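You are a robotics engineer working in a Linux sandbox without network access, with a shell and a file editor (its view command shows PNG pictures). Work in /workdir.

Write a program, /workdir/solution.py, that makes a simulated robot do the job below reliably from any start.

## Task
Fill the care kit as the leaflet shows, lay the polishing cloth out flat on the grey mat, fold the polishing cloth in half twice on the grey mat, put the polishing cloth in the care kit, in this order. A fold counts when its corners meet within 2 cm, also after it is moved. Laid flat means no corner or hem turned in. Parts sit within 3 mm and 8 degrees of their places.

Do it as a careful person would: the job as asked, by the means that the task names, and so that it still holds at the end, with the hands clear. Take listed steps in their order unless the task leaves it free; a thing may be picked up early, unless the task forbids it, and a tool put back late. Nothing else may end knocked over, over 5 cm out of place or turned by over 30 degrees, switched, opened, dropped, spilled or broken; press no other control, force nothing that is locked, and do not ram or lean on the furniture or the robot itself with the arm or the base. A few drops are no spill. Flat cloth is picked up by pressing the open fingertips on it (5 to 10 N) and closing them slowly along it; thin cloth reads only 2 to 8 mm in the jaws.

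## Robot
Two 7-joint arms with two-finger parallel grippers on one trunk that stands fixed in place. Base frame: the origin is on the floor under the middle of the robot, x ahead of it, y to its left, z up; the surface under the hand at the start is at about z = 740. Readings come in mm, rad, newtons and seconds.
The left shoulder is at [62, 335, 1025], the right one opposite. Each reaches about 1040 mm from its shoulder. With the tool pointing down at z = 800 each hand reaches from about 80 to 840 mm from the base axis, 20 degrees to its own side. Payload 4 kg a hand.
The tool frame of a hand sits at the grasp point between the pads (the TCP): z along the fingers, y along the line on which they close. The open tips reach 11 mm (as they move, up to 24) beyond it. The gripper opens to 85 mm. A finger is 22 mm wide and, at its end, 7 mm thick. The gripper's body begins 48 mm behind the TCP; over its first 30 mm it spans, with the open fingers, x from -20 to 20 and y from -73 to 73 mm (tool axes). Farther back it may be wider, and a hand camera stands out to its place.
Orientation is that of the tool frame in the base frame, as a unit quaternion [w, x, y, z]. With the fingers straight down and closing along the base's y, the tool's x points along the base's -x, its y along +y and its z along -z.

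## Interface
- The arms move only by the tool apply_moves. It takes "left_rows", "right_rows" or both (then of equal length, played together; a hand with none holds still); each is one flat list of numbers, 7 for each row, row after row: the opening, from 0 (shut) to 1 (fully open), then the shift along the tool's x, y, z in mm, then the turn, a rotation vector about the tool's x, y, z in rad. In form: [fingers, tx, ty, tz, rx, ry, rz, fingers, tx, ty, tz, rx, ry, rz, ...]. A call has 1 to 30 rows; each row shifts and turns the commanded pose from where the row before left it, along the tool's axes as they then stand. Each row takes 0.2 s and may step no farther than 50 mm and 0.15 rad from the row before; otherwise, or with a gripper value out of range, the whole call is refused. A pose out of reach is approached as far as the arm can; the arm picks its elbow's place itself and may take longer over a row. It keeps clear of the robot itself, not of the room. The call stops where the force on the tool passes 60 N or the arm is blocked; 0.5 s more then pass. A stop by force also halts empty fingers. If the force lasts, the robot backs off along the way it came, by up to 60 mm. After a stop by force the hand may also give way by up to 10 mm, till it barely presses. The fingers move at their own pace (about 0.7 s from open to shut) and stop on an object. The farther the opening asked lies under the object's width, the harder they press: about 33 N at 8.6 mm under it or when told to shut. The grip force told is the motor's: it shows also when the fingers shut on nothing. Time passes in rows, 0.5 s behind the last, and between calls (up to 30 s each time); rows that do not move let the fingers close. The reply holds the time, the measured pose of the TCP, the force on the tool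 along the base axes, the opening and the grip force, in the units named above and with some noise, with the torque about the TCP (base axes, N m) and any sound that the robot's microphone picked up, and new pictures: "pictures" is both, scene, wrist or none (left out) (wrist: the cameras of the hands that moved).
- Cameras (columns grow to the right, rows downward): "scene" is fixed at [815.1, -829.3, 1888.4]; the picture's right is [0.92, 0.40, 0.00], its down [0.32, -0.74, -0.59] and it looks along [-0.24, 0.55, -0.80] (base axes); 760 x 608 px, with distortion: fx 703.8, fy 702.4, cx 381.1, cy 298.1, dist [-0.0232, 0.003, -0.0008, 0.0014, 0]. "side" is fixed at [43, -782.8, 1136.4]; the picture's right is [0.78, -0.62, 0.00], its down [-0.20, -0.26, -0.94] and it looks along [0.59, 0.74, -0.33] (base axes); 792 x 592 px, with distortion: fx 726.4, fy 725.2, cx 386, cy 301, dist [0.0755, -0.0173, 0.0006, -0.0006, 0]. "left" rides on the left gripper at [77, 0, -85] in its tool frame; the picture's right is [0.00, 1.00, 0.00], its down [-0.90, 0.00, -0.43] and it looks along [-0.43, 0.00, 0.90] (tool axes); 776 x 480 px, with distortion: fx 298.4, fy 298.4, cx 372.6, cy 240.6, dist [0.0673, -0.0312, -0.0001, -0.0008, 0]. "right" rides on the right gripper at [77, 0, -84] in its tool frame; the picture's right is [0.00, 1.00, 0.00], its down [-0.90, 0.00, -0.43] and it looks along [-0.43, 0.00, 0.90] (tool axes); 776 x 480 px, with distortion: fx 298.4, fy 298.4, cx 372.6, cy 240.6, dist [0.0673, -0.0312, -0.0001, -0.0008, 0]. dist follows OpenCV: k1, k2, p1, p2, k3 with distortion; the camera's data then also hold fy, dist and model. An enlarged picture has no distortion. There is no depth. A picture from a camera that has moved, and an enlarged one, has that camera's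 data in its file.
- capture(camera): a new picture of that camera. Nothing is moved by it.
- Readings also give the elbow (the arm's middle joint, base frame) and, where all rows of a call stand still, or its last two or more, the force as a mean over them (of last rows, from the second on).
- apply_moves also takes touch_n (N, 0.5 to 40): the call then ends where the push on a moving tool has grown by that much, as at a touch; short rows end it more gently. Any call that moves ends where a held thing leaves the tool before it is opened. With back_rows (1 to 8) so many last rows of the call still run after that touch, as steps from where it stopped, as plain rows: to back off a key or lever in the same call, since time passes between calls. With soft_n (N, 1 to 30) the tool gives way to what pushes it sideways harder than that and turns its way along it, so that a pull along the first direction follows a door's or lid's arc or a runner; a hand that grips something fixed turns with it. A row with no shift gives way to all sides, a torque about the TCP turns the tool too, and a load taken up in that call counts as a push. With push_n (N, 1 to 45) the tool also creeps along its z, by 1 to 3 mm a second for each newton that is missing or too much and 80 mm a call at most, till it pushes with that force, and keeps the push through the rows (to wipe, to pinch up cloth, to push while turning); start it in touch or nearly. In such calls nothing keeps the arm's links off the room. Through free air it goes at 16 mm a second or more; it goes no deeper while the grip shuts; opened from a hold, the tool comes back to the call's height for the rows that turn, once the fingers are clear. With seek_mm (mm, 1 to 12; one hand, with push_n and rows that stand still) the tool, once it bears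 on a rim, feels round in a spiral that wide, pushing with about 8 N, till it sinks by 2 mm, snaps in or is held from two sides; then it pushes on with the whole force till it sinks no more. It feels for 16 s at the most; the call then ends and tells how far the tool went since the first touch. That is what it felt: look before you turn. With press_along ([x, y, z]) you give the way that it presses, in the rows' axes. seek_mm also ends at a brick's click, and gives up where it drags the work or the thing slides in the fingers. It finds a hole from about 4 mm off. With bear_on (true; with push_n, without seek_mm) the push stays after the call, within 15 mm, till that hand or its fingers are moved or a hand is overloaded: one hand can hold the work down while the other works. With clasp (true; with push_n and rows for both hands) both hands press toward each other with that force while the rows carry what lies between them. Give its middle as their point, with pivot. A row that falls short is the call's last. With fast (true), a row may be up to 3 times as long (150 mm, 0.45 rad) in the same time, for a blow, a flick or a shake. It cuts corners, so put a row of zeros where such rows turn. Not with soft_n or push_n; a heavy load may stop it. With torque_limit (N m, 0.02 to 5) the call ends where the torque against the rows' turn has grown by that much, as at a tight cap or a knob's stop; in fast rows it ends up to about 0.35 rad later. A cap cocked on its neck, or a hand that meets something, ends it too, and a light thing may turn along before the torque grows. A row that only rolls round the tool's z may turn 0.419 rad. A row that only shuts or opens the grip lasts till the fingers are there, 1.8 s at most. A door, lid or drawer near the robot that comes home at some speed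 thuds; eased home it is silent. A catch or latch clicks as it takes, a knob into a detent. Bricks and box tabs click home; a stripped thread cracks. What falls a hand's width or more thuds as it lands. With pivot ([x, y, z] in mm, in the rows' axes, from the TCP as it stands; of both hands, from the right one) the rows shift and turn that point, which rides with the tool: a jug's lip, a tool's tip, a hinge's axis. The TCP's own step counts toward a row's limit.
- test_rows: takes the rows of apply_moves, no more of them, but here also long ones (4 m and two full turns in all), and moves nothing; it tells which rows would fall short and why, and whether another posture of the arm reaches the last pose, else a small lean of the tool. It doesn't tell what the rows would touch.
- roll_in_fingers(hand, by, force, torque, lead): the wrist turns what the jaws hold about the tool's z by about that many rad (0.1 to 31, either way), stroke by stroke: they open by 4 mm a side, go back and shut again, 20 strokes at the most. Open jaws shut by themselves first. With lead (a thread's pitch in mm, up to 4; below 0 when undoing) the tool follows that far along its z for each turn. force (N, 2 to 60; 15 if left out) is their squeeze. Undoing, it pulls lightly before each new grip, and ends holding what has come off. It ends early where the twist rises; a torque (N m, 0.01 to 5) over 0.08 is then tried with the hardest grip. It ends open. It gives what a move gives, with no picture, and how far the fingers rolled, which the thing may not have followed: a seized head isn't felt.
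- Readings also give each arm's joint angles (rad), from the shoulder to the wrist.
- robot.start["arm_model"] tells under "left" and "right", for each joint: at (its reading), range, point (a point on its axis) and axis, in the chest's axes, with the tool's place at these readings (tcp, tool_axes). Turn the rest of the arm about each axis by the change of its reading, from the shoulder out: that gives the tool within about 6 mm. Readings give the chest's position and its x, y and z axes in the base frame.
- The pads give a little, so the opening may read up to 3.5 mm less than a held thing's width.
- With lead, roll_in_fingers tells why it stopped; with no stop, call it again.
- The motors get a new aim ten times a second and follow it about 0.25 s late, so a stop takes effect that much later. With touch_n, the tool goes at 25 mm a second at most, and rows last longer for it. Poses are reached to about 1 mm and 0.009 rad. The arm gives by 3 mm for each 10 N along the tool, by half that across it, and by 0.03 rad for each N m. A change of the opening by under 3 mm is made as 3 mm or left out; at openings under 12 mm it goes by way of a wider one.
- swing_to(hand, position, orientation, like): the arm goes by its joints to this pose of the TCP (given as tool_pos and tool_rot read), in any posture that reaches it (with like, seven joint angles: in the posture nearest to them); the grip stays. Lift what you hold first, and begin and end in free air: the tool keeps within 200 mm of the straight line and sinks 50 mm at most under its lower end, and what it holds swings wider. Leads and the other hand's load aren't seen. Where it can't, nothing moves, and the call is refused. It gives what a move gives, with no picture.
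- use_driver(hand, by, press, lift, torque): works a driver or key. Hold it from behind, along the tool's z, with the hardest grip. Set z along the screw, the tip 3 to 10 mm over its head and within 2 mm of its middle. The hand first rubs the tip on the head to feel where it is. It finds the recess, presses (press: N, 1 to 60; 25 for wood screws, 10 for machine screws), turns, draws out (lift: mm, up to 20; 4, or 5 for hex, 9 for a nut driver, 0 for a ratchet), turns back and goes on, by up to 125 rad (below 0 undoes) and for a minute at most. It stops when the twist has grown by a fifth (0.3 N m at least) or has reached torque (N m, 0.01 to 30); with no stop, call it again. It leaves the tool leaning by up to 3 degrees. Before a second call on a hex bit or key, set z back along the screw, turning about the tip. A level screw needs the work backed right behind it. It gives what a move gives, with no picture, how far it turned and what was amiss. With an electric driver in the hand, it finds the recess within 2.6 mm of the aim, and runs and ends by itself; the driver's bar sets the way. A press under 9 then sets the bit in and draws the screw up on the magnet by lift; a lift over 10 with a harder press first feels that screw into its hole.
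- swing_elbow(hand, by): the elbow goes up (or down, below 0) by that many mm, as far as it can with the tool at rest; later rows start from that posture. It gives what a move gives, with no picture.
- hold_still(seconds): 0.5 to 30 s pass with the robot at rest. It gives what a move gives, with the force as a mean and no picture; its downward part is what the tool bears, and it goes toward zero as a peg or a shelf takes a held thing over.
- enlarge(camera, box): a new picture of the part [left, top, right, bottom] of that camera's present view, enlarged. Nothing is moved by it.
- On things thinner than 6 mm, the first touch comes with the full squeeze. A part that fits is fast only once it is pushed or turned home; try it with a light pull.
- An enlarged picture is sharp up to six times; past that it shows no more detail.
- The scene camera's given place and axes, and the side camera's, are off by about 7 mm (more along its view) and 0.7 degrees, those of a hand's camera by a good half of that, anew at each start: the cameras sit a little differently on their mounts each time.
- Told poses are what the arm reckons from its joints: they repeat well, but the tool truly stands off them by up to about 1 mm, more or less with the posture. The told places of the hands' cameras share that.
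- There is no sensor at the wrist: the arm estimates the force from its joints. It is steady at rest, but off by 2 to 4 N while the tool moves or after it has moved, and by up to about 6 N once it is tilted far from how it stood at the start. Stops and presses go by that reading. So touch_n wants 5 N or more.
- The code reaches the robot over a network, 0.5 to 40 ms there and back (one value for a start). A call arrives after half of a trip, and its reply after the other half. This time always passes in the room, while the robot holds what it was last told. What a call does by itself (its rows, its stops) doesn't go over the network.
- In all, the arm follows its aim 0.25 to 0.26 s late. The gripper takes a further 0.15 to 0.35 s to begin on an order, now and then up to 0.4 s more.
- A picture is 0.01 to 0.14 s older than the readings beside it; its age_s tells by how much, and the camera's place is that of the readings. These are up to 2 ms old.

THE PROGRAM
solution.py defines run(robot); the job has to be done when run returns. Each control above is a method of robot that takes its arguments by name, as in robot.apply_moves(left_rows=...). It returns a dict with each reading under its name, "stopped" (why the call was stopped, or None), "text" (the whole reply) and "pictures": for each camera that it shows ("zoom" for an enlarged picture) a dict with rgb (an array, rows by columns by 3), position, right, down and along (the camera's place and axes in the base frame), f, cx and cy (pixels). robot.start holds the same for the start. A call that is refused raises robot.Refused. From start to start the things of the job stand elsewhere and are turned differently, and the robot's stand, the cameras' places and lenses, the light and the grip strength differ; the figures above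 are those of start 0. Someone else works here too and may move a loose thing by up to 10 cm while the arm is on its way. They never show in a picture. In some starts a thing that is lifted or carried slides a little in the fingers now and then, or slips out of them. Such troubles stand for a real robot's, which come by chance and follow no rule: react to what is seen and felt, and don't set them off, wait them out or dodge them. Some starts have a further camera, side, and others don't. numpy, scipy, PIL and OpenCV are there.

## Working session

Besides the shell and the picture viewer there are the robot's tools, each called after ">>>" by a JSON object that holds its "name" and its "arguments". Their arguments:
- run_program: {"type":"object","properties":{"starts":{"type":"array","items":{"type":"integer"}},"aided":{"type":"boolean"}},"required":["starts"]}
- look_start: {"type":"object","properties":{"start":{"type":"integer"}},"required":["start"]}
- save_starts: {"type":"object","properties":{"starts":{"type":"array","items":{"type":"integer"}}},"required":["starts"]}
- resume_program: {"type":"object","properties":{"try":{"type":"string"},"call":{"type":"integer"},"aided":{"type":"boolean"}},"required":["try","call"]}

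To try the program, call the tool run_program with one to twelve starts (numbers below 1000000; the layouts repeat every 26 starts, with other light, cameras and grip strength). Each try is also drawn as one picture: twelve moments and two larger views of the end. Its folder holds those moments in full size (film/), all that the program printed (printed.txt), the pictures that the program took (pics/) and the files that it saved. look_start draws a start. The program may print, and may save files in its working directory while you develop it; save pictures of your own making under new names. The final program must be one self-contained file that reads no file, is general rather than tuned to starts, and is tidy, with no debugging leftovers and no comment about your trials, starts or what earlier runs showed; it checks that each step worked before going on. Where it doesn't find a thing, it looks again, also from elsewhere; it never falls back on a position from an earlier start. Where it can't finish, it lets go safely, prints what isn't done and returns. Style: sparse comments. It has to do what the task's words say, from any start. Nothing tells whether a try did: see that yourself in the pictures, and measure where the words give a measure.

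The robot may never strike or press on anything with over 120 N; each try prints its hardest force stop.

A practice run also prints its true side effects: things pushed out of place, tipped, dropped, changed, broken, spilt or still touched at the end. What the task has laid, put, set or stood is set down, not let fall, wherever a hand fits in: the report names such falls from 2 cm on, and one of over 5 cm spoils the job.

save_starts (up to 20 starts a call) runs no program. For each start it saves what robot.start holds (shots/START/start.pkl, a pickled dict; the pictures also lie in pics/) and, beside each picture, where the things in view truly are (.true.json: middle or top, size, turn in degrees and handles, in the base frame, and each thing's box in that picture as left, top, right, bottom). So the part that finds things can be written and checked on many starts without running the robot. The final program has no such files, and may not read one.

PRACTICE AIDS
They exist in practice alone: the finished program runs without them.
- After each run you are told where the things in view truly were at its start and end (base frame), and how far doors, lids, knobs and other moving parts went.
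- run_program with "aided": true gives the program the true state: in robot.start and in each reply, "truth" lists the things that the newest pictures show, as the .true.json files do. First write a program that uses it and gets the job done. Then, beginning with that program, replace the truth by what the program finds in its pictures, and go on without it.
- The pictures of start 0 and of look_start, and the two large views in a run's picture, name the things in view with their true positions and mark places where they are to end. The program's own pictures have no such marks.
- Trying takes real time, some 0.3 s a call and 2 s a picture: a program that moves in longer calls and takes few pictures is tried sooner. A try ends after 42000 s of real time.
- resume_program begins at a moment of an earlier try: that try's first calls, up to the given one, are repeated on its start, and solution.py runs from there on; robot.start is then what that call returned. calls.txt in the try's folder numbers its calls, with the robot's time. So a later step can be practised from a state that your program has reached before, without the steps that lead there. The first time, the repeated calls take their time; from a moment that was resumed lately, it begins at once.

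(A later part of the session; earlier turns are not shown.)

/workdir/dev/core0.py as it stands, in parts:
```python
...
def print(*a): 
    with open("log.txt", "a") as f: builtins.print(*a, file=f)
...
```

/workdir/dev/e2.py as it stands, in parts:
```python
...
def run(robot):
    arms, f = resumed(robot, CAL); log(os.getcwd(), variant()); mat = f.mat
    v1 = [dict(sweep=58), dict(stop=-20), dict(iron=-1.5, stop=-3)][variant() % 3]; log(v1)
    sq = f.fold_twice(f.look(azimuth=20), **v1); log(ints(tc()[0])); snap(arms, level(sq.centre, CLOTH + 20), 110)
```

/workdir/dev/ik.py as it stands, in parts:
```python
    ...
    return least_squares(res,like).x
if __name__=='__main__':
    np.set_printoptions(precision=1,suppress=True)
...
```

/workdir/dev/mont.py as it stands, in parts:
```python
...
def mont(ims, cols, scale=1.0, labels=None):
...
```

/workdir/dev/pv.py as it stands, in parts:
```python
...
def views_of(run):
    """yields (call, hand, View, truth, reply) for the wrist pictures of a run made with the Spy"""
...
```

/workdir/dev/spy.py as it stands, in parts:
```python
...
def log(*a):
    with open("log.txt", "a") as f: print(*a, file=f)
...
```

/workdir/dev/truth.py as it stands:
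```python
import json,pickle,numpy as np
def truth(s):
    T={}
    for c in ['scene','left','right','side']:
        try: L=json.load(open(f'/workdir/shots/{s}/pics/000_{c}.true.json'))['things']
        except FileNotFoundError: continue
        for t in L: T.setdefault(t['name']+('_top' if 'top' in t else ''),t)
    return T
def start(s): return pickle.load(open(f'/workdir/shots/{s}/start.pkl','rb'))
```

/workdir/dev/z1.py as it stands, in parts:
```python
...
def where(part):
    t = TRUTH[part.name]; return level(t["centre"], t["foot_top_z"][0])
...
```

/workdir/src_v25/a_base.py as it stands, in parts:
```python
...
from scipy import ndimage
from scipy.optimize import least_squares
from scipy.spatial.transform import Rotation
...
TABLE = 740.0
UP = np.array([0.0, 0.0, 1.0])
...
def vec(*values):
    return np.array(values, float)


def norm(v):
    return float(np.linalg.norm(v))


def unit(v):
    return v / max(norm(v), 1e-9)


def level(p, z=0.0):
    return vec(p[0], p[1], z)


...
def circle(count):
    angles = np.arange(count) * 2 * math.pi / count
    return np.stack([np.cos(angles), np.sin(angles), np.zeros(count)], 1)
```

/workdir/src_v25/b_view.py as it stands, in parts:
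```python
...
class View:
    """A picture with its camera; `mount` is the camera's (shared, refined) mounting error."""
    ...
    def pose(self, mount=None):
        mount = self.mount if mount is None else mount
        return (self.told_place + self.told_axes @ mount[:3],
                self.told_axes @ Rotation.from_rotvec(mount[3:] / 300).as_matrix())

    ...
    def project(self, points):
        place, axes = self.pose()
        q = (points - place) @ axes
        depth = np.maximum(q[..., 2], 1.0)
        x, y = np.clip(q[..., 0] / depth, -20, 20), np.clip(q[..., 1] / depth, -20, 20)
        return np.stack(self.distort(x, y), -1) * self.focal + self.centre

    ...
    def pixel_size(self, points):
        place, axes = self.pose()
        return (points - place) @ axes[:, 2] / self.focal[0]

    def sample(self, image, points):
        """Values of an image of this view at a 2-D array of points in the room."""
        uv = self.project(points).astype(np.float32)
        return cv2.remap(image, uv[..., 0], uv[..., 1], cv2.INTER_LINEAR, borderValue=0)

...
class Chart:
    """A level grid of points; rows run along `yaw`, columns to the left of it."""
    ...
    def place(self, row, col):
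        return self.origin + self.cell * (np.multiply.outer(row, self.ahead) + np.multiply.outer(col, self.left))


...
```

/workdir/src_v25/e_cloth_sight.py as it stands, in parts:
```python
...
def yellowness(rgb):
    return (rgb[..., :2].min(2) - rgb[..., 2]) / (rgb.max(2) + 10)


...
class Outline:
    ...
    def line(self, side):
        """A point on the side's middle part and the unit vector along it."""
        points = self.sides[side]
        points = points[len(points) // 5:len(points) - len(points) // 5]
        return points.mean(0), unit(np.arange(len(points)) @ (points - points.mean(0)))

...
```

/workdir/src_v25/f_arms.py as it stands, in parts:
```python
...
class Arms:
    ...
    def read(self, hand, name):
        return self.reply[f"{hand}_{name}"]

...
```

View /workdir/view/m.png

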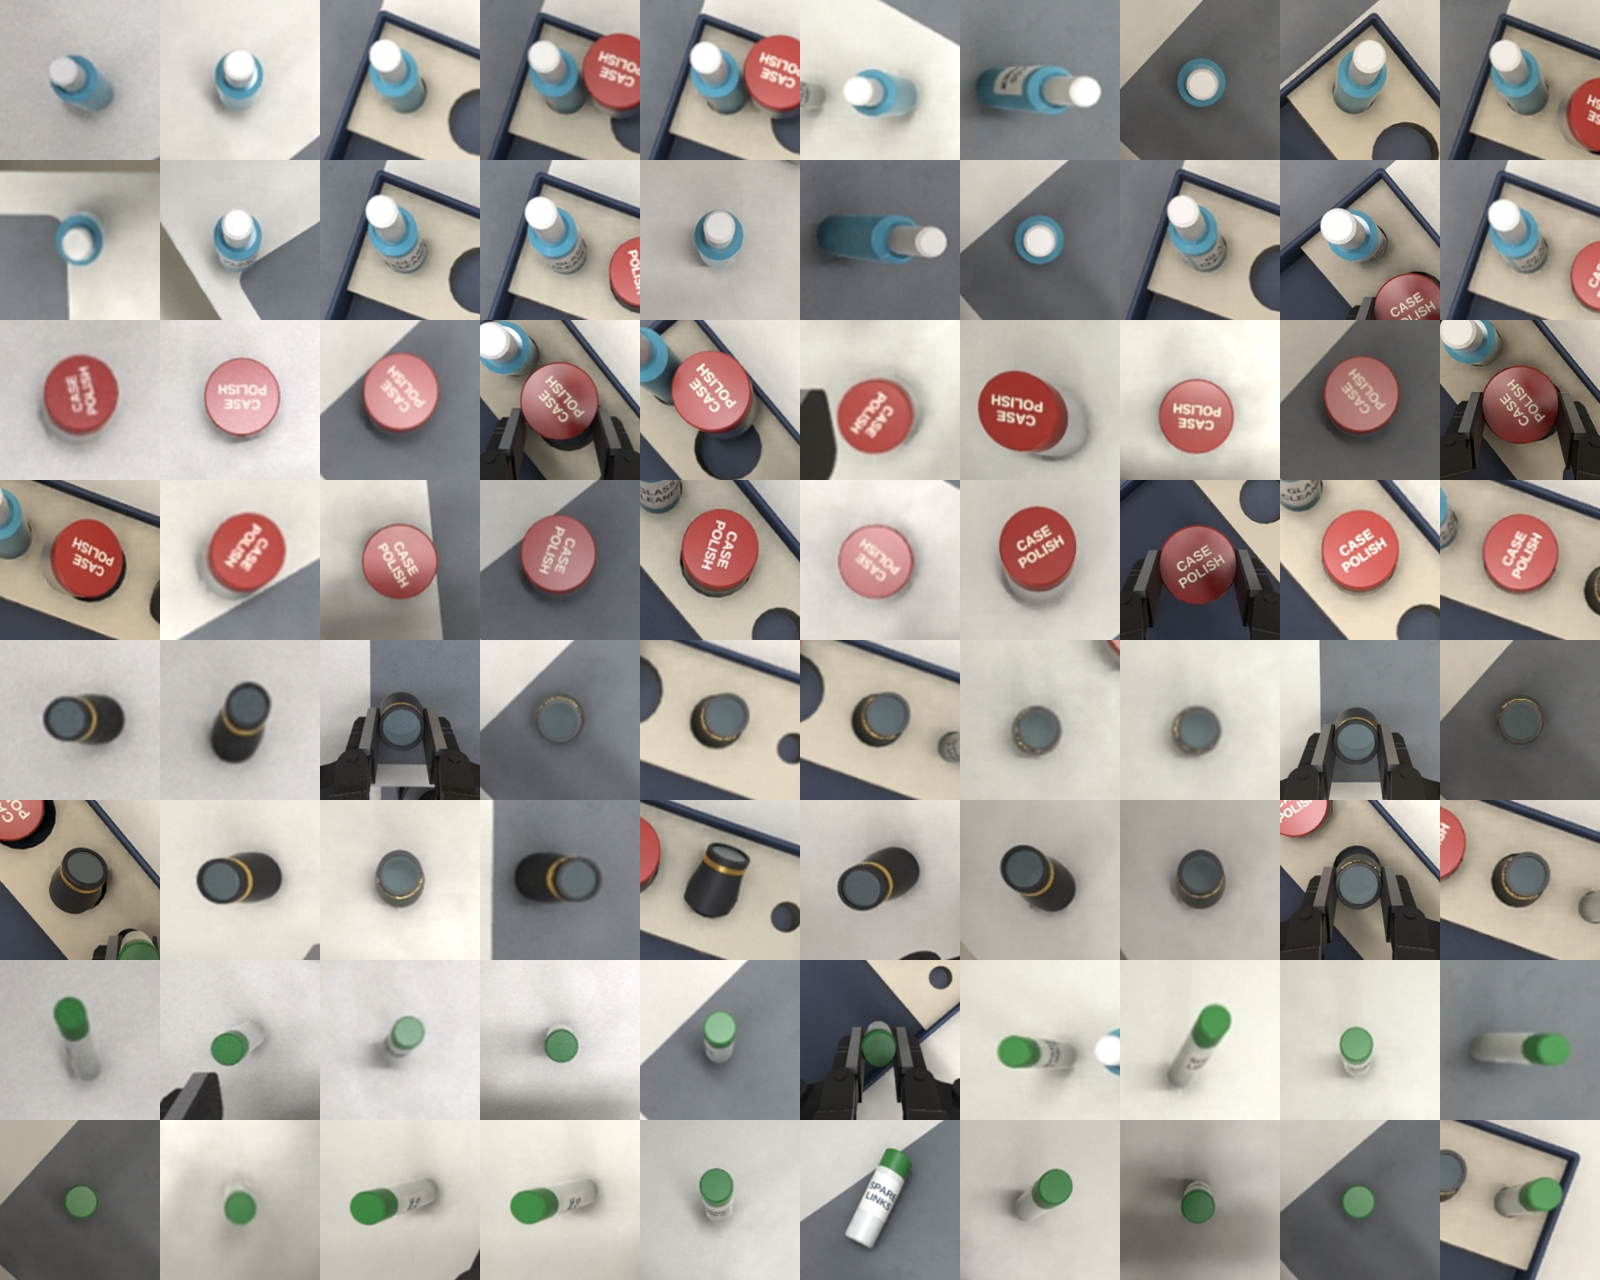

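```bash
cd /workdir; python - <<'E'
import sys; sys.path.insert(0,'/workdir/dev')
from pv import *
from truth import *
# elevation charts of each part from the fixed side cameras and oblique wrist views
ims=[]
for name in ('cleaner bottle','polish tin','black loupe','link tube'):
    cand=[]
    for s in (2,3,5,6):
        for n,h,v,T,r in views_of(f'runs/018_start{s}'):
            if name not in T or T[name]['tilt']: continue
            c=np.array(T[name]['centre'],float); uv=v.project(c); d=c-v.pose()[0]
            if 60<uv[0]<716 and 50<uv[1]<300 and any(t['name']==name for t in r['truth']) and T[name]['foot_top_z'][0]<741:
                cand.append((norm(d[:2])/norm(d)/v.pixel_size(c),v,c,T[name]['foot_top_z'][0]))
    for s in range(40):
        st=start(s); T=truth(s)
        if 'side' in st['pictures'] and st['pictures']['side']['position'][1]>0 and name in T:
            v=View(st['pictures']['side'],np.zeros(6)); c=np.array(T[name]['centre'],float); uv=v.project(c)
            if 60<uv[0]<716 and 50<uv[1]<540: cand.append((1/v.pixel_size(c),v,c,740))
    cand.sort(key=lambda t:-t[0])
    for q,v,c,z0 in cand[:3]:
        d=unit(level(c-v.pose()[0])); side=np.cross(d,UP)
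        a,b=np.mgrid[95:-25:-0.25,-40:40:0.25]
        P=level(c,z0)+a[...,None]*UP+b[...,None]*side
        im=np.ascontiguousarray(v.sample(v.rgb,P)[...,::-1].astype(np.uint8))
        for z in range(-20,95,10): cv2.line(im,(0,int((95-z)*4)),(25 if z%50 else 60,int((95-z)*4)),(0,0,255),1)
        ims.append(im)
cv2.imwrite('view/m.png',mont(ims,6,0.85))
E
```

```text
(no output)
```

View /workdir/view/m.png

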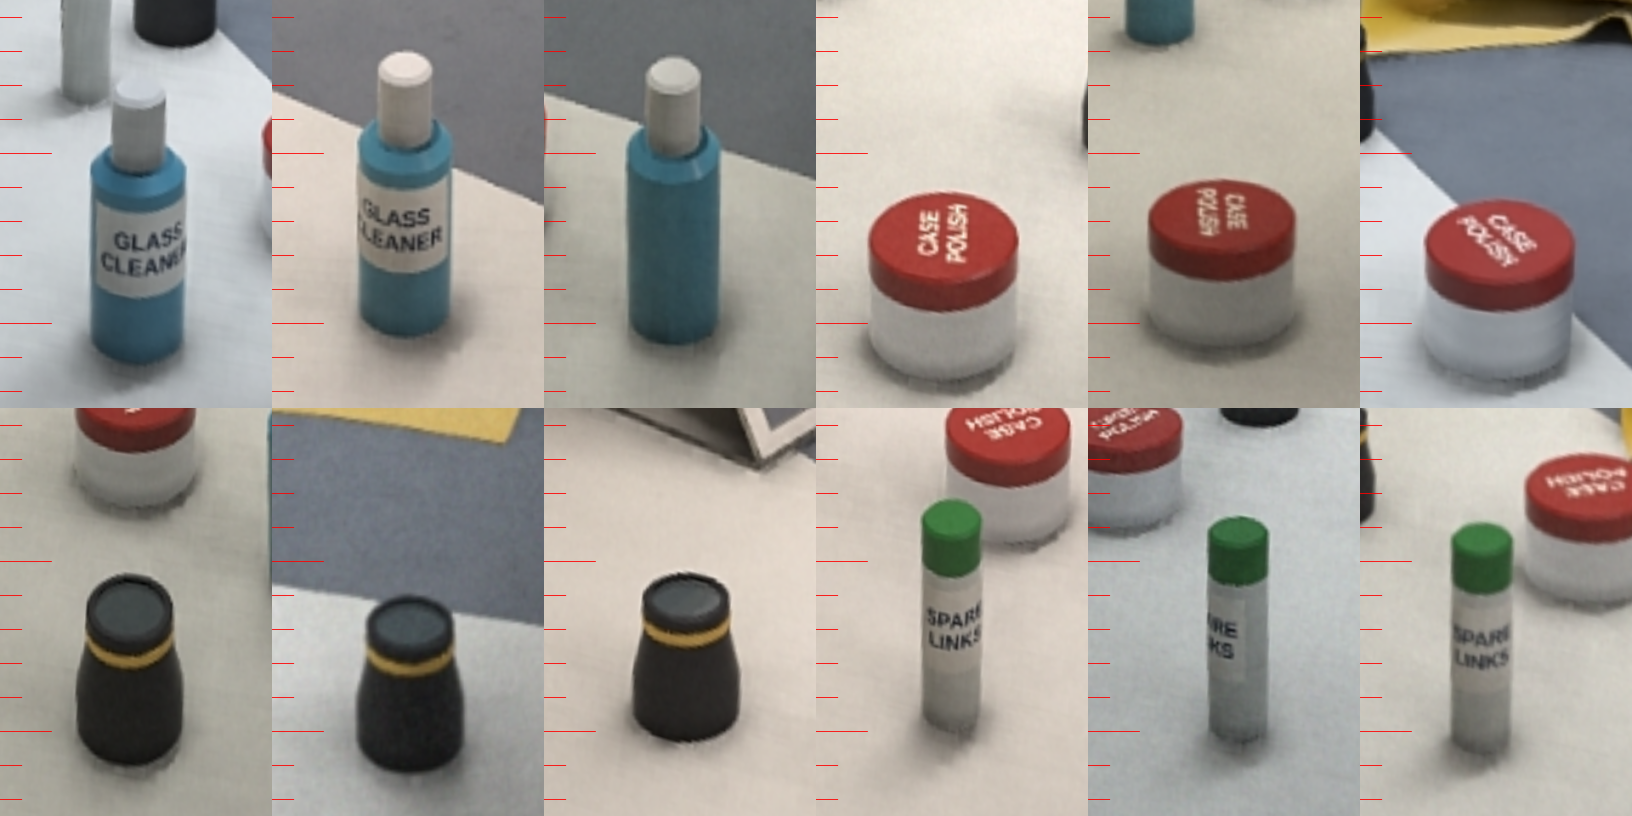

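```bash
cd /workdir; cat > src/d_part_sight.py <<'E'
# ---------------------------------------------------------------- seeing the parts

OWN, TRIM, ANY = 1, 2, 3        # a band shows the part's own colour, its trim, or either

Part = namedtuple("Part", "name colour radius height grip bands")       # bands: from, to, lower and upper radius, kind
Sighting = namedtuple("Sighting", "foot axis score")

PARTS = (Part("cleaner bottle", "blue", 14, 72, 30, ((0, 17, 14, 14, OWN), (17, 42, 14, 14, ANY), (42, 48, 14, 14, OWN),
                                                    (48, 52, 14, 10, OWN), (52, 72, 8, 8, TRIM))),
         Part("polish tin", "red", 22, 29, 21, ((0, 19.5, 21.5, 21.5, TRIM), (19.5, 29, 22, 22, OWN), (29, 29.1, 16, 16, ANY))),
         Part("black loupe", "black", 16, 34, 21, ((0, 12, 16, 16, OWN), (12, 26, 16, 13, OWN), (26, 30, 13.2, 13.2, TRIM),
                                                  (30, 34, 13, 13, OWN), (34, 34.1, 11, 11, ANY))),
         Part("link tube", "green", 9, 58, 30, ((0, 46, 8.7, 8.7, TRIM), (46, 58, 9, 9, OWN))))


def ramp(values, low, high):
    return np.clip((values - low) / (high - low), 0, 1).astype(np.float32)


def evidence(view, part, near):
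    """Two maps: how much each pixel looks like the part's own colour, and like its trim."""
    rgb = cv2.GaussianBlur(view.rgb, (0, 0), 0.7)
    grey = rgb[(rgb.min(2) > 0.72 * rgb.max(2)) & (rgb.max(2) > 70) & (rgb.max(2) < 245)]
    if len(grey):
        white = np.median(grey / grey.mean(1, keepdims=True), 0)
        rgb = rgb / white
    (r, g, b), top = np.moveaxis(rgb, 2, 0), rgb.max(2) + 10
    scale = 1 / max(view.pixel_size(near), 0.25)
    if part.colour == "black":
        ground = cv2.morphologyEx(top, cv2.MORPH_CLOSE, np.ones((int(24 * scale) * 2 + 1,) * 2))
        own = ramp(1 - top / ground, 0.2, 0.42) * ramp(-abs(b - r) / top, -0.3, -0.2)
        return own, ramp(yellowness(rgb), 0.1, 0.3) * cv2.dilate(own, np.ones((int(4 * scale) * 2 + 1,) * 2))
    own = {"blue": ramp((np.minimum(g, b) - r) / top, 0.13, 0.28), "red": ramp((r - g - abs(g - b)) / top, 0.1, 0.26),
           "green": ramp((g - np.maximum(r, b)) / top, 0.07, 0.22)}[part.colour]
    edges = np.hypot(*np.gradient(np.log(top))) * scale
    return own, ramp(cv2.GaussianBlur(edges, (0, 0), 2.5 * scale), 0.005, 0.05)


def mark_height(part):
    bands = [band for band in part.bands if band[4] == OWN]
    return (bands[0][0] + bands[-1][1]) / 2


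def sink(part, axis):
    """How far the part reaches below the middle of its foot."""
    return part.radius * math.hypot(*axis[:2]) - min(0, part.height * axis[2])


class Matcher:
    """Scores poses of a part near a point by drawing it into the views."""

    def __init__(self, part, views, maps, point):
        self.part, self.windows = part, []
        for view, (own, trim) in zip(views, maps):
            (u, v), size = view.project(point), view.pixel_size(point)
            half = (part.radius + 48) / max(size, 0.25)
            box = np.s_[max(int(v - half), 0):max(int(v + half), 0), max(int(u - half), 0):max(int(u + half), 0)]
            if size > 0 and view.sample(view.clear, point[None, None])[0, 0] > 0.99:
                self.windows.append((view, vec(box[1].start, box[0].start), view.clear[box] > 0.99, own[box], trim[box]))

    def score(self, foot, axis):
        side = unit(np.cross(axis, vec(0.6, 0.7, 0.39)))
        ring, bands = circle(24) @ np.array([side, np.cross(axis, side), axis]), np.array(self.part.bands)
        rings = foot + bands[:, :2, None, None] * axis + bands[:, 2:4, None, None] * ring
        scores = []
        for view, origin, clear, own, trim in self.windows:
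            drawn, pixels = np.zeros(clear.shape, np.uint8), np.int32((view.project(rings) - origin) * 16)
            along = (view.pose()[0] - foot) @ axis
            for i in np.argsort(-abs(bands[:, 0] - along) - abs(bands[:, 1] - along) + 1e-3 * bands[:, 0] * np.sign(along - bands[:, 0])):
                cv2.fillConvexPoly(drawn, cv2.convexHull(pixels[i].reshape(-1, 2)), int(bands[i, 4]), cv2.LINE_4, 4)
            mine, second = (drawn == OWN) & clear, (drawn == TRIM) & clear
            stray = own[clear & (drawn != OWN) & (drawn != ANY)].sum()
            scores.append(0.85 * own[mine].sum() / (mine.sum() + stray + 1) + 0.15 * trim[second].sum() / (second.sum() + 1))
        return sum(scores) / max(len(scores), 1)

    def fit(self, mark, axis, tilting=False):
        """Refines the place of the coloured middle and, if asked, the axis; a part rests on or above the table."""
        def pose(x):
            way = Rotation.from_rotvec(x[3:] / 20).apply(axis) if tilting else axis
            foot = mark + x[:3] - way * mark_height(self.part)
            return foot + UP * max(0, TABLE + sink(self.part, way) - foot[2]), way

        def cost(x):
            foot, way = pose(x)
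            return 0.002 * (foot[2] - sink(self.part, way) - TABLE) - self.score(foot, way)

        count = 6 if tilting else 3
        fit = minimize(cost, np.zeros(count), method="Nelder-Mead",
                       options={"initial_simplex": np.eye(count + 1, count) * 4 - 0.5, "xatol": 0.15, "fatol": 0.003, "maxfev": 50 * count})
        return Sighting(*pose(fit.x), -fit.fun)


def candidates(part, views, maps, centre, half, count=3):
    """Points in the room at which all views with a clear look, two at least, show a patch of the part's colour."""
    chart, best, heights = Chart(level(centre), half, 3.0), 0, 0
    for z in TABLE + np.arange(10, 70, 10):
        clear = np.array([view.sample(view.clear, chart.points + UP * z) > 0.99 for view in views])
        tones = np.array([view.sample(own, chart.points + UP * z) for view, (own, _) in zip(views, maps)])
        patch = np.float32(np.where(clear, tones, 1).min(0) * (clear.sum(0) >= 2))
        score = cv2.GaussianBlur(patch, (0, 0), part.radius / 4.5) - cv2.GaussianBlur(patch, (0, 0), part.radius / 1.8)
        heights, best = np.where(score > best, z, heights), np.maximum(score, best)
    rows, cols = np.nonzero((best == ndimage.maximum_filter(best, 13)) & (best > 0.08))
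    order = np.argsort(-best[rows, cols])[:count]
    return [chart.place(row, col) + UP * heights[row, col] for row, col in zip(rows[order], cols[order])]


def locate(part, views, centre, half):
    """Where and how the part stands or lies, or None."""
    maps = [evidence(view, part, level(centre, TABLE + 20)) for view in views]
    best = Sighting(None, None, 0.0)
    for mark in candidates(part, views, maps, centre, half):
        matcher = Matcher(part, views, maps, mark)
        found = matcher.fit(mark, UP)
        if found.score < 0.8:
            mark = found.foot + UP * mark_height(part)
            ways = sorted([*circle(16), -UP], key=lambda way: -matcher.score(mark - way * mark_height(part), way))
            other = max((matcher.fit(mark, way, True) for way in ways[:4]), key=lambda s: s.score)
            if other.score > found.score + 0.05 and other.axis[2] < 0.97:
                found = other
        best = max(best, found, key=lambda s: s.score)
        if best.score > 0.72:
            break
    return best if best.score > 0.55 else None


E
sed -i 's/from scipy.optimize import least_squares/from scipy.optimize import least_squares, minimize/' src/a_base.py
cat > dev/p1.py <<'E'
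import sys,time; sys.path.insert(0,'/workdir/dev')
from pv import *
np.set_printoptions(precision=1,suppress=True)
runs=sorted(glob.glob('/workdir/runs/018_*'))+sorted(glob.glob('/workdir/runs/024_*'))
def job(run):
    V=[(n,h,v,T) for n,h,v,T,r in views_of(run)][:8]
    V=[x for x in V if x[1]=='left' or x is [y for y in V if y[1]=='right'][0]]
    k=[i for i,x in enumerate(V) if x[1]=='left'][:3]; views=[V[i][2] for i in k]; T=V[k[-1]][3]; out=run[-12:]
    M=T['grey mat_top']['top']
    for p in PARTS:
        t=time.time(); s=locate(p,views,vec(M[0]+50,M[1]+50,0),(300,560)); t=time.time()-t
        if p.name not in T: out+=' | notruth'; continue
        tr=level(T[p.name]['centre'],T[p.name]['foot_top_z'][0])
        out+=f" | {p.colour[:3]} "+(f"{s.foot-tr} {s.axis[2]:.1f} s={s.score:.2f} {t:.1f}s" if s else 'NONE')
    return out
from multiprocessing import Pool
cv2.setNumThreads(1)
for l in Pool(4).map(job,runs): print(l)
E
nproc; OMP_NUM_THREADS=1 python dev/p1.py
```

```text
2
s/018_start0 | blu [-1.2 -1.7  0. ] 1.0 s=0.57 3.2s | red [-0.9 -1.4  0. ] 1.0 s=0.80 3.0s | bla [-1.9 -1.1  0. ] 1.0 s=0.72 2.5s | gre [-0.6 -1.9  0. ] 1.0 s=0.77 2.2s
s/018_start1 | blu NONE | red [-0.9 -1.8  0. ] 1.0 s=0.70 2.2s | bla [-4.6 -3.4 34.8] -1.0 s=0.56 4.0s | gre [-1.  -1.2  0. ] 1.0 s=0.71 2.2s
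/018_start11 | blu NONE | red [1.3 0.5 0. ] 1.0 s=0.78 3.0s | bla NONE | gre [1.3 0.1 0. ] 1.0 s=0.75 2.6s
/018_start14 | blu NONE | red [5.1 0.2 0. ] 1.0 s=0.78 1.8s | bla NONE | gre [3.8 0.7 0. ] 1.0 s=0.78 2.8s
/018_start19 | blu [ 0.9 -1.2  0. ] 1.0 s=0.64 2.8s | red [-0.6 -0.9  0. ] 1.0 s=0.83 1.6s | bla NONE | gre [ 0.2 -0.1  0. ] 1.0 s=0.80 1.5s
s/018_start2 | blu NONE | red [-1.1 -1.   0. ] 1.0 s=0.81 1.5s | bla [-1.8 -1.1  0. ] 1.0 s=0.73 2.5s | gre [-1.  -0.5  0. ] 1.0 s=0.73 2.7s
s/018_start3 | blu NONE | red [-4.8  1.3  0. ] 1.0 s=0.59 2.7s | bla NONE | gre [-2.1  1.8  0. ] 1.0 s=0.64 2.7s
s/018_start5 | blu NONE | red [0.6 0.2 0. ] 1.0 s=0.83 1.6s | bla [0.9 0.2 0. ] 1.0 s=0.74 3.8s | gre [1.  0.6 0. ] 1.0 s=0.73 1.9s
s/018_start6 | blu [0.9 2.3 0.1] 1.0 s=0.55 2.1s | red [-0.3  0.5  0. ] 1.0 s=0.74 2.6s | bla NONE | gre [-0.9  0.9  0. ] 1.0 s=0.74 2.3s
s/018_start7 | blu [ 0.4 -0.4  0. ] 1.0 s=0.61 2.8s | red [-0.1  0.5  0. ] 1.0 s=0.85 1.5s | bla [0.  0.7 0. ] 1.0 s=0.70 4.7s | gre [27.9  1.9  9.1] 0.8 s=0.85 2.8s
024_start156 | blu [-0.3 -1.   0. ] 1.0 s=0.56 2.6s | red [-0.9 -1.4  0. ] 1.0 s=0.73 2.7s | bla [-0.4 -0.5  0.2] 1.0 s=0.71 4.6s | gre [-0.5 -1.5  0. ] 1.0 s=0.75 2.2s
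024_start157 | blu NONE | red [-1.8 -1.1  0. ] 1.0 s=0.71 2.0s | bla NONE | gre [-1.6  0.8  0. ] 1.0 s=0.65 2.6s
024_start158 | blu NONE | red [1. 0. 0.] 1.0 s=0.79 2.8s | bla [ 0.8 -0.9  0. ] 1.0 s=0.72 4.8s | gre [ 1.4 -0.5  0. ] 1.0 s=0.71 2.6s
024_start159 | blu [1.9 0.4 0. ] 1.0 s=0.58 2.2s | red [1.3 0.  0. ] 1.0 s=0.83 1.6s | bla [ 2.8 -1.1  0. ] 1.0 s=0.68 5.0s | gre [ 0.6 -0.3  0. ] 1.0 s=0.82 1.6s
024_start160 | blu NONE | red [-1.2  1.9  0. ] 1.0 s=0.81 1.7s | bla [-2.2  1.6  0. ] 1.0 s=0.65 4.6s | gre [-1.9  0.5  0. ] 1.0 s=0.72 2.4s
024_start161 | blu [-0.6 -1.2  0. ] 1.0 s=0.57 2.6s | red [-1.  -1.4  0. ] 1.0 s=0.85 1.5s | bla [-1.2 -0.6  0. ] 1.0 s=0.74 4.8s | gre [-0.1 -1.2  0. ] 1.0 s=0.71 3.6s
024_start162 | blu [ 0.6 -0.4  0. ] 1.0 s=0.59 2.6s | red [-0.1 -0.3  0. ] 1.0 s=0.73 2.3s | bla [ 0.7 -0.6  0. ] 1.0 s=0.67 3.6s | gre [-0.2 -1.3  0. ] 1.0 s=0.77 1.7s
024_start164 | blu NONE | red [-1.8  0.8  0. ] 1.0 s=0.77 1.9s | bla [-2.   1.6  0. ] 1.0 s=0.57 3.6s | gre [-1.9 -0.2  0. ] 1.0 s=0.68 1.9s
024_start167 | blu NONE | red [ 0.6 -0.   0. ] 1.0 s=0.75 2.6s | bla NONE | gre [-0.6 -0.6  0. ] 1.0 s=0.73 2.2s
024_start171 | blu [1.  0.8 0. ] 1.0 s=0.56 2.1s | red [ 0.2 -0.1  0. ] 1.0 s=0.81 1.3s | bla [0.7 0.1 0. ] 1.0 s=0.66 3.3s | gre [ 0.1 -0.1  0.3] 1.0 s=0.77 1.7s
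024_start175 | blu [-2.2 -1.   0. ] 1.0 s=0.62 2.7s | red [-3.2 -0.4  0. ] 1.0 s=0.82 1.4s | bla NONE | gre [-2.8 -0.9  0. ] 1.0 s=0.77 1.4s
024_start178 | blu NONE | red [-2.8 -1.2  0. ] 1.0 s=0.77 1.4s | bla [-1.3 -0.1  0. ] 1.0 s=0.65 3.0s | gre [0.8 0.2 0. ] 1.0 s=0.65 1.8s
```

```bash
cd /workdir; cat > dev/p2.py <<'E'
import sys,time; sys.path.insert(0,'/workdir/dev')
from pv import *
ims=[]
def panel(p,v,foot,axis):
    m=evidence(v,p,foot); M=Matcher(p,[v],[m],foot+axis*mark_height(p))
    if not M.windows: return None
    view,origin,clear,own,trim=M.windows[0]; s=M.score(foot,axis)
    h,w=clear.shape; rgb=v.rgb[int(origin[1]):int(origin[1])+h,int(origin[0]):int(origin[0])+w,::-1].astype(np.uint8)
    K=190/max(h,w); big=lambda a: cv2.resize(a,None,fx=K,fy=K,interpolation=cv2.INTER_CUBIC)
    ev=big(np.uint8(np.stack([trim*.6,own,~clear*.5],2)*255)); rgb=big(rgb)
    side=unit(np.cross(axis,vec(.6,.7,.39))); ring=circle(24)@np.array([side,np.cross(axis,side),axis])
    for b in p.bands:
        if b[4]==OWN:
            px=(v.project(np.vstack([foot+axis*b[0]+ring*b[2],foot+axis*b[1]+ring*b[3]]))-origin+.5)*K-.5
            cv2.polylines(ev,[cv2.convexHull(np.int32(px*16))],True,(0,0,255),1,8,4)
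    cv2.putText(ev,'%.2f'%s,(2,14),0,.5,(255,255,255),1)
    return np.hstack([rgb,ev])
if __name__=='__main__':
  for run,k in (('018_start2',0),('018_start3',2),('018_start11',0),('018_start11',2),('024_start157',0),('024_start175',2),('018_start19',2),('018_start14',0)):
    V=[(v,T) for n,h,v,T,r in views_of('runs/'+run) if h=='left'][:3]; p=PARTS[k]; T=V[-1][1]
    for v,_ in V:
        i=panel(p,v,level(T[p.name]['centre'],740),UP); ims.append(i if i is not None else np.zeros((10,10,3),np.uint8))
  cv2.imwrite('view/m.png',mont(ims,3))
E
python dev/p2.py
```

```text
(no output)
```

View /workdir/view/m.png

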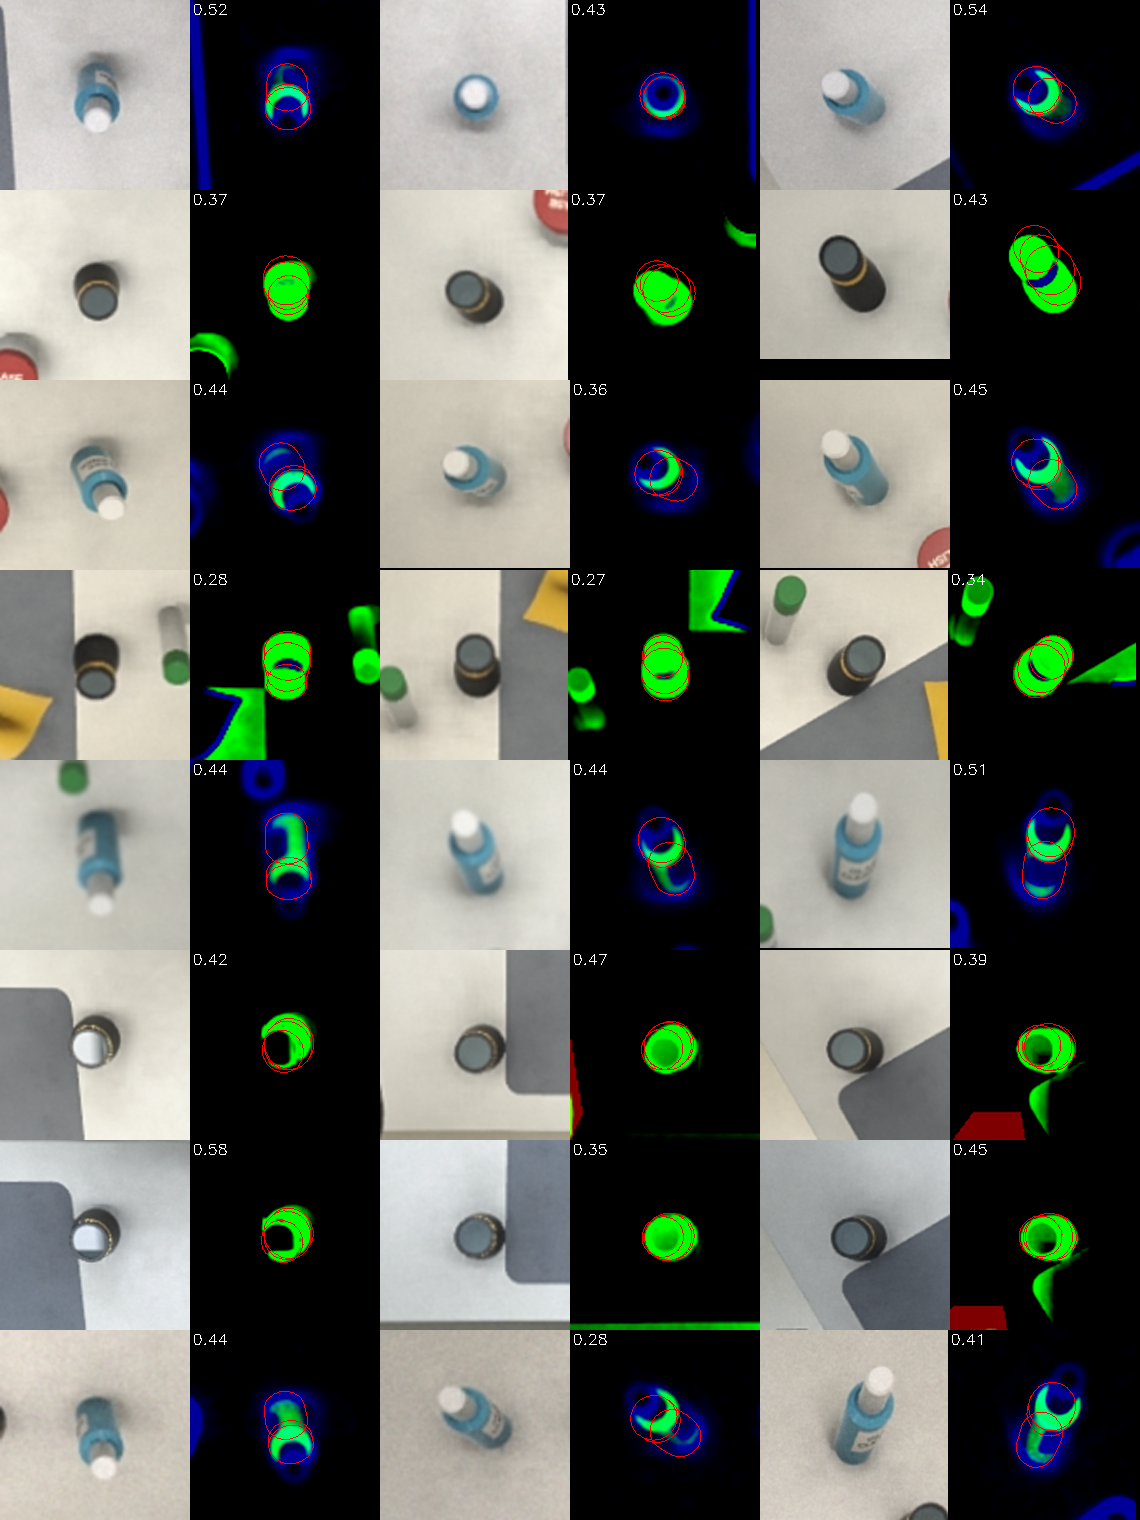

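```bash
cd /workdir; python - <<'E'
s=open('src/d_part_sight.py').read()
s=s.replace('own = ramp(1 - top / ground, 0.2, 0.42) * ramp(-abs(b - r) / top, -0.3, -0.2)','own = ramp(1 - top / ground, 0.3, 0.6) * ramp(-abs(b - r) / top, -0.3, -0.2)')
s=s.replace('''    own = {"blue": ramp((np.minimum(g, b) - r) / top, 0.13, 0.28), "red": ramp((r - g - abs(g - b)) / top, 0.1, 0.26),
           "green": ramp((g - np.maximum(r, b)) / top, 0.07, 0.22)}[part.colour]''','''    own = {"blue": ramp(np.minimum(g - r - 0.35 * (b - r), 0.35 * (b - r)) / top, 0.02, 0.08),
           "red": ramp((r - g - abs(g - b)) / top, 0.1, 0.26), "green": ramp((g - np.maximum(r, b)) / top, 0.06, 0.24)}[part.colour]''')
old=s[s.index("            half = (part.radius + 48)"):s.index("    def score(self")]
new='''            if size > 0 and view.sample(view.clear, point[None, None])[0, 0] > 0.99:
                half, margin = (part.radius + 48) / max(size, 0.25), np.ones((int(5 / max(size, 0.25)) * 2 + 1,) * 2)
                box = np.s_[max(int(v - half), 0):int(v + half), max(int(u - half), 0):int(u + half)]
                self.windows.append((view, vec(box[1].start, box[0].start), margin, view.clear[box] > 0.99, own[box], trim[box]))

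'''
s=s.replace(old,new)
s=s.replace("for view, origin, clear, own, trim in self.windows:","for view, origin, margin, clear, own, trim in self.windows:")
old=s[s.index("            mine, second = "):s.index("        return sum(scores)")]
new='''            mine, second = (drawn == OWN) & clear, (drawn == TRIM) & clear
            around = (cv2.dilate(drawn & OWN, margin) > (drawn & OWN)) & clear
            scores.append(0.85 * (share(own, mine) - share(own, around)) + 0.15 * share(trim, second))
'''
s=s.replace(old,new)
s=s.replace('''def evidence(''','''def share(values, mask):
    return values[mask].sum() / (mask.sum() + 1)


def evidence(''')
old=s[s.index("    for z in TABLE + np.arange(10, 70, 10):"):s.index("        score = cv2.GaussianBlur(patch")]
new='''    layers = [np.dstack([own, view.clear]) for view, (own, _) in zip(views, maps)]
    for z in TABLE + np.arange(10, 70, 10):
        seen = np.array([view.sample(layer, chart.points + UP * z) for view, layer in zip(views, layers)])
        clear = seen[..., 1] > 0.99
        patch = np.float32(np.where(clear, seen[..., 0], 1).min(0) * (clear.sum(0) >= 2))
'''
s=s.replace(old,new)
s=s.replace("other.axis[2] < 0.97","other.axis[2] < 0.7")
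s=s.replace("return best if best.score > 0.55 else None","return best if best.score > 0.4 else None").replace("best.score > 0.72","best.score > 0.65").replace("found.score < 0.8","found.score < 0.75")
open('src/d_part_sight.py','w').write(s)
E
sed -i 's/view,origin,clear,own,trim=M/view,origin,_,clear,own,trim=M/' dev/p2.py; sed -i 's/Pool(4)/Pool(2)/' dev/p1.py; OMP_NUM_THREADS=1 python dev/p1.py
```

```text
s/018_start0 | blu [-0.2 -1.3  0. ] 1.0 s=0.77 0.7s | red [-0.9 -1.3  0. ] 1.0 s=0.80 0.7s | bla [-0.5 -1.1  0. ] 1.0 s=0.65 1.5s | gre [-0.7 -2.   0. ] 1.0 s=0.77 0.7s
s/018_start1 | blu [0.3 0.1 0. ] 1.0 s=0.75 0.7s | red [-0.4 -1.   0. ] 1.0 s=0.71 1.0s | bla [ 0.  -0.3  0. ] 1.0 s=0.47 1.6s | gre [-1.5 -1.1  0. ] 1.0 s=0.70 1.0s
/018_start11 | blu [2.5 1.3 0.8] 1.0 s=0.75 1.5s | red [1.3 0.5 0. ] 1.0 s=0.78 0.8s | bla [ 1.6 -0.6  0. ] 1.0 s=0.63 2.8s | gre [1.3 0.1 0. ] 1.0 s=0.75 1.3s
/018_start14 | blu [5.6 0.1 0. ] 1.0 s=0.76 0.8s | red [4.6 0.3 0. ] 1.0 s=0.77 0.7s | bla NONE | gre [3.8 0.7 0. ] 1.0 s=0.77 0.7s
/018_start19 | blu [ 0.6 -0.8  0. ] 1.0 s=0.80 0.8s | red [-0.6 -0.8  0. ] 1.0 s=0.83 0.8s | bla NONE | gre [-0.1 -0.2  0. ] 1.0 s=0.80 0.7s
s/018_start2 | blu [-1.1 -0.8  1.4] 1.0 s=0.76 0.7s | red [-0.7 -0.8  0. ] 1.0 s=0.81 0.7s | bla [-0.1 -0.3  0. ] 1.0 s=0.66 2.4s | gre [-1.  -0.5  0. ] 1.0 s=0.73 1.2s
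s/018_start3 | blu [-1.6  1.9  0. ] 1.0 s=0.56 1.4s | red [-3.8  1.9  0. ] 1.0 s=0.52 1.3s | bla [ -5.5 -12.9  16.2] -0.0 s=0.42 2.2s | gre [-2.1  1.6  0. ] 1.0 s=0.62 1.2s
s/018_start5 | blu [-0.5 -0.   0. ] 1.0 s=0.78 0.7s | red [0.6 0.2 0. ] 1.0 s=0.83 0.7s | bla [  73.8 -660.1   30. ] -0.5 s=0.43 2.0s | gre [1.  0.6 0. ] 1.0 s=0.71 1.1s
s/018_start6 | blu [1.7 2.4 0. ] 1.0 s=0.78 0.8s | red [-0.2  0.5  0. ] 1.0 s=0.74 1.6s | bla NONE | gre [0.4 1.4 0. ] 1.0 s=0.73 1.1s
s/018_start7 | blu [-0.  -0.3  0. ] 1.0 s=0.76 0.8s | red [-0.1  0.6  0.2] 1.0 s=0.85 0.8s | bla [ 216.4 -410.7   29.7] -0.4 s=0.52 2.5s | gre [0.3 0.6 0. ] 1.0 s=0.78 0.7s
024_start156 | blu [ 0.1 -1.1  0. ] 1.0 s=0.74 1.6s | red [-1.3 -1.7  0. ] 1.0 s=0.73 1.6s | bla [-0.1 -1.   0. ] 1.0 s=0.64 2.5s | gre [-0.5 -1.5  0. ] 1.0 s=0.75 1.1s
024_start157 | blu [-0.4  0.9  0. ] 1.0 s=0.72 1.3s | red [-1.9 -1.1  0. ] 1.0 s=0.71 1.0s | bla [-1.1  0.8  0. ] 1.0 s=0.47 2.0s | gre [-1.5  0.8  0. ] 1.0 s=0.64 1.2s
024_start158 | blu [1.1 0.5 0.5] 1.0 s=0.73 1.3s | red [1.  0.1 0. ] 1.0 s=0.79 0.7s | bla [ 1.9 -0.   0. ] 1.0 s=0.63 2.1s | gre [ 1.4 -0.5  0. ] 1.0 s=0.71 1.1s
024_start159 | blu [2.6 1.4 0. ] 1.0 s=0.76 0.7s | red [ 1.3 -0.3  0. ] 1.0 s=0.83 0.7s | bla [3.1 0.1 0. ] 1.0 s=0.62 2.3s | gre [ 0.7 -0.3  0. ] 1.0 s=0.81 0.7s
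024_start160 | blu [-1.3  0.7  0.8] 1.0 s=0.76 0.5s | red [-2.3  1.5  0. ] 1.0 s=0.81 0.6s | bla [  85.7 -520.1   28.1] -0.4 s=0.40 1.7s | gre [-1.9  1.1  0. ] 1.0 s=0.71 0.8s
024_start161 | blu [-0.9 -1.   0. ] 1.0 s=0.75 0.7s | red [-1.  -1.4  0. ] 1.0 s=0.85 0.8s | bla NONE | gre [-0.  -1.2  0. ] 1.0 s=0.69 1.2s
024_start162 | blu [ 1.2 -0.3  0. ] 1.0 s=0.78 0.7s | red [-0.1 -0.4  0. ] 1.0 s=0.73 1.7s | bla [ 365.1 -504.6   15.8] 0.1 s=0.48 2.2s | gre [-0.2 -1.3  0. ] 1.0 s=0.76 0.7s
024_start164 | blu [-1.1  1.7  0. ] 1.0 s=0.69 1.6s | red [-1.8  0.8  0. ] 1.0 s=0.77 0.8s | bla [-1.3  2.1  0. ] 1.0 s=0.58 2.7s | gre [-1.9 -0.1  0. ] 1.0 s=0.68 1.2s
024_start167 | blu [0.9 0.6 0. ] 1.0 s=0.73 0.8s | red [ 0.3 -0.4  0. ] 1.0 s=0.75 0.5s | bla [ 0.5 -0.3  0. ] 1.0 s=0.61 1.3s | gre [ 0.1 -0.6  0. ] 1.0 s=0.72 0.8s
024_start171 | blu [1.1 0.8 0.1] 1.0 s=0.75 0.7s | red [ 0.2 -0.2  0. ] 1.0 s=0.81 0.7s | bla [0.8 0.2 0. ] 1.0 s=0.50 2.2s | gre [0.6 0.4 0. ] 1.0 s=0.77 0.7s
024_start175 | blu [-2.1 -0.8  0. ] 1.0 s=0.79 0.6s | red [-3.1 -0.6  0. ] 1.0 s=0.82 0.5s | bla [ 245.2 -506.2   28.5] -0.4 s=0.48 1.4s | gre [-2.8 -0.8  0. ] 1.0 s=0.76 0.5s
024_start178 | blu [-0.  -0.4  0. ] 1.0 s=0.69 0.9s | red [-2.8 -1.3  0. ] 1.0 s=0.77 0.5s | bla [-0.4  0.5  0. ] 1.0 s=0.51 1.6s | gre [0.9 0.2 0. ] 1.0 s=0.63 0.8s
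```

```bash
cd /workdir; cat > dev/p3.py <<'E'
import sys,time; sys.path.insert(0,'/workdir/dev')
from p2 import *
ims=[]
for run in ('018_start14','018_start19','018_start6','018_start7','024_start161','024_start157','024_start171','018_start3'):
    V=[(v,T) for n,h,v,T,r in views_of('runs/'+run) if h=='left'][:3]; p=PARTS[2]; T=V[-1][1]
    for v,_ in V:
        i=panel(p,v,level(T[p.name]['centre'],740),UP); ims.append(i if i is not None else np.zeros((10,10,3),np.uint8))
cv2.imwrite('view/m.png',mont(ims,3,0.9))
E
python dev/p3.py
```

```text
(no output)
```

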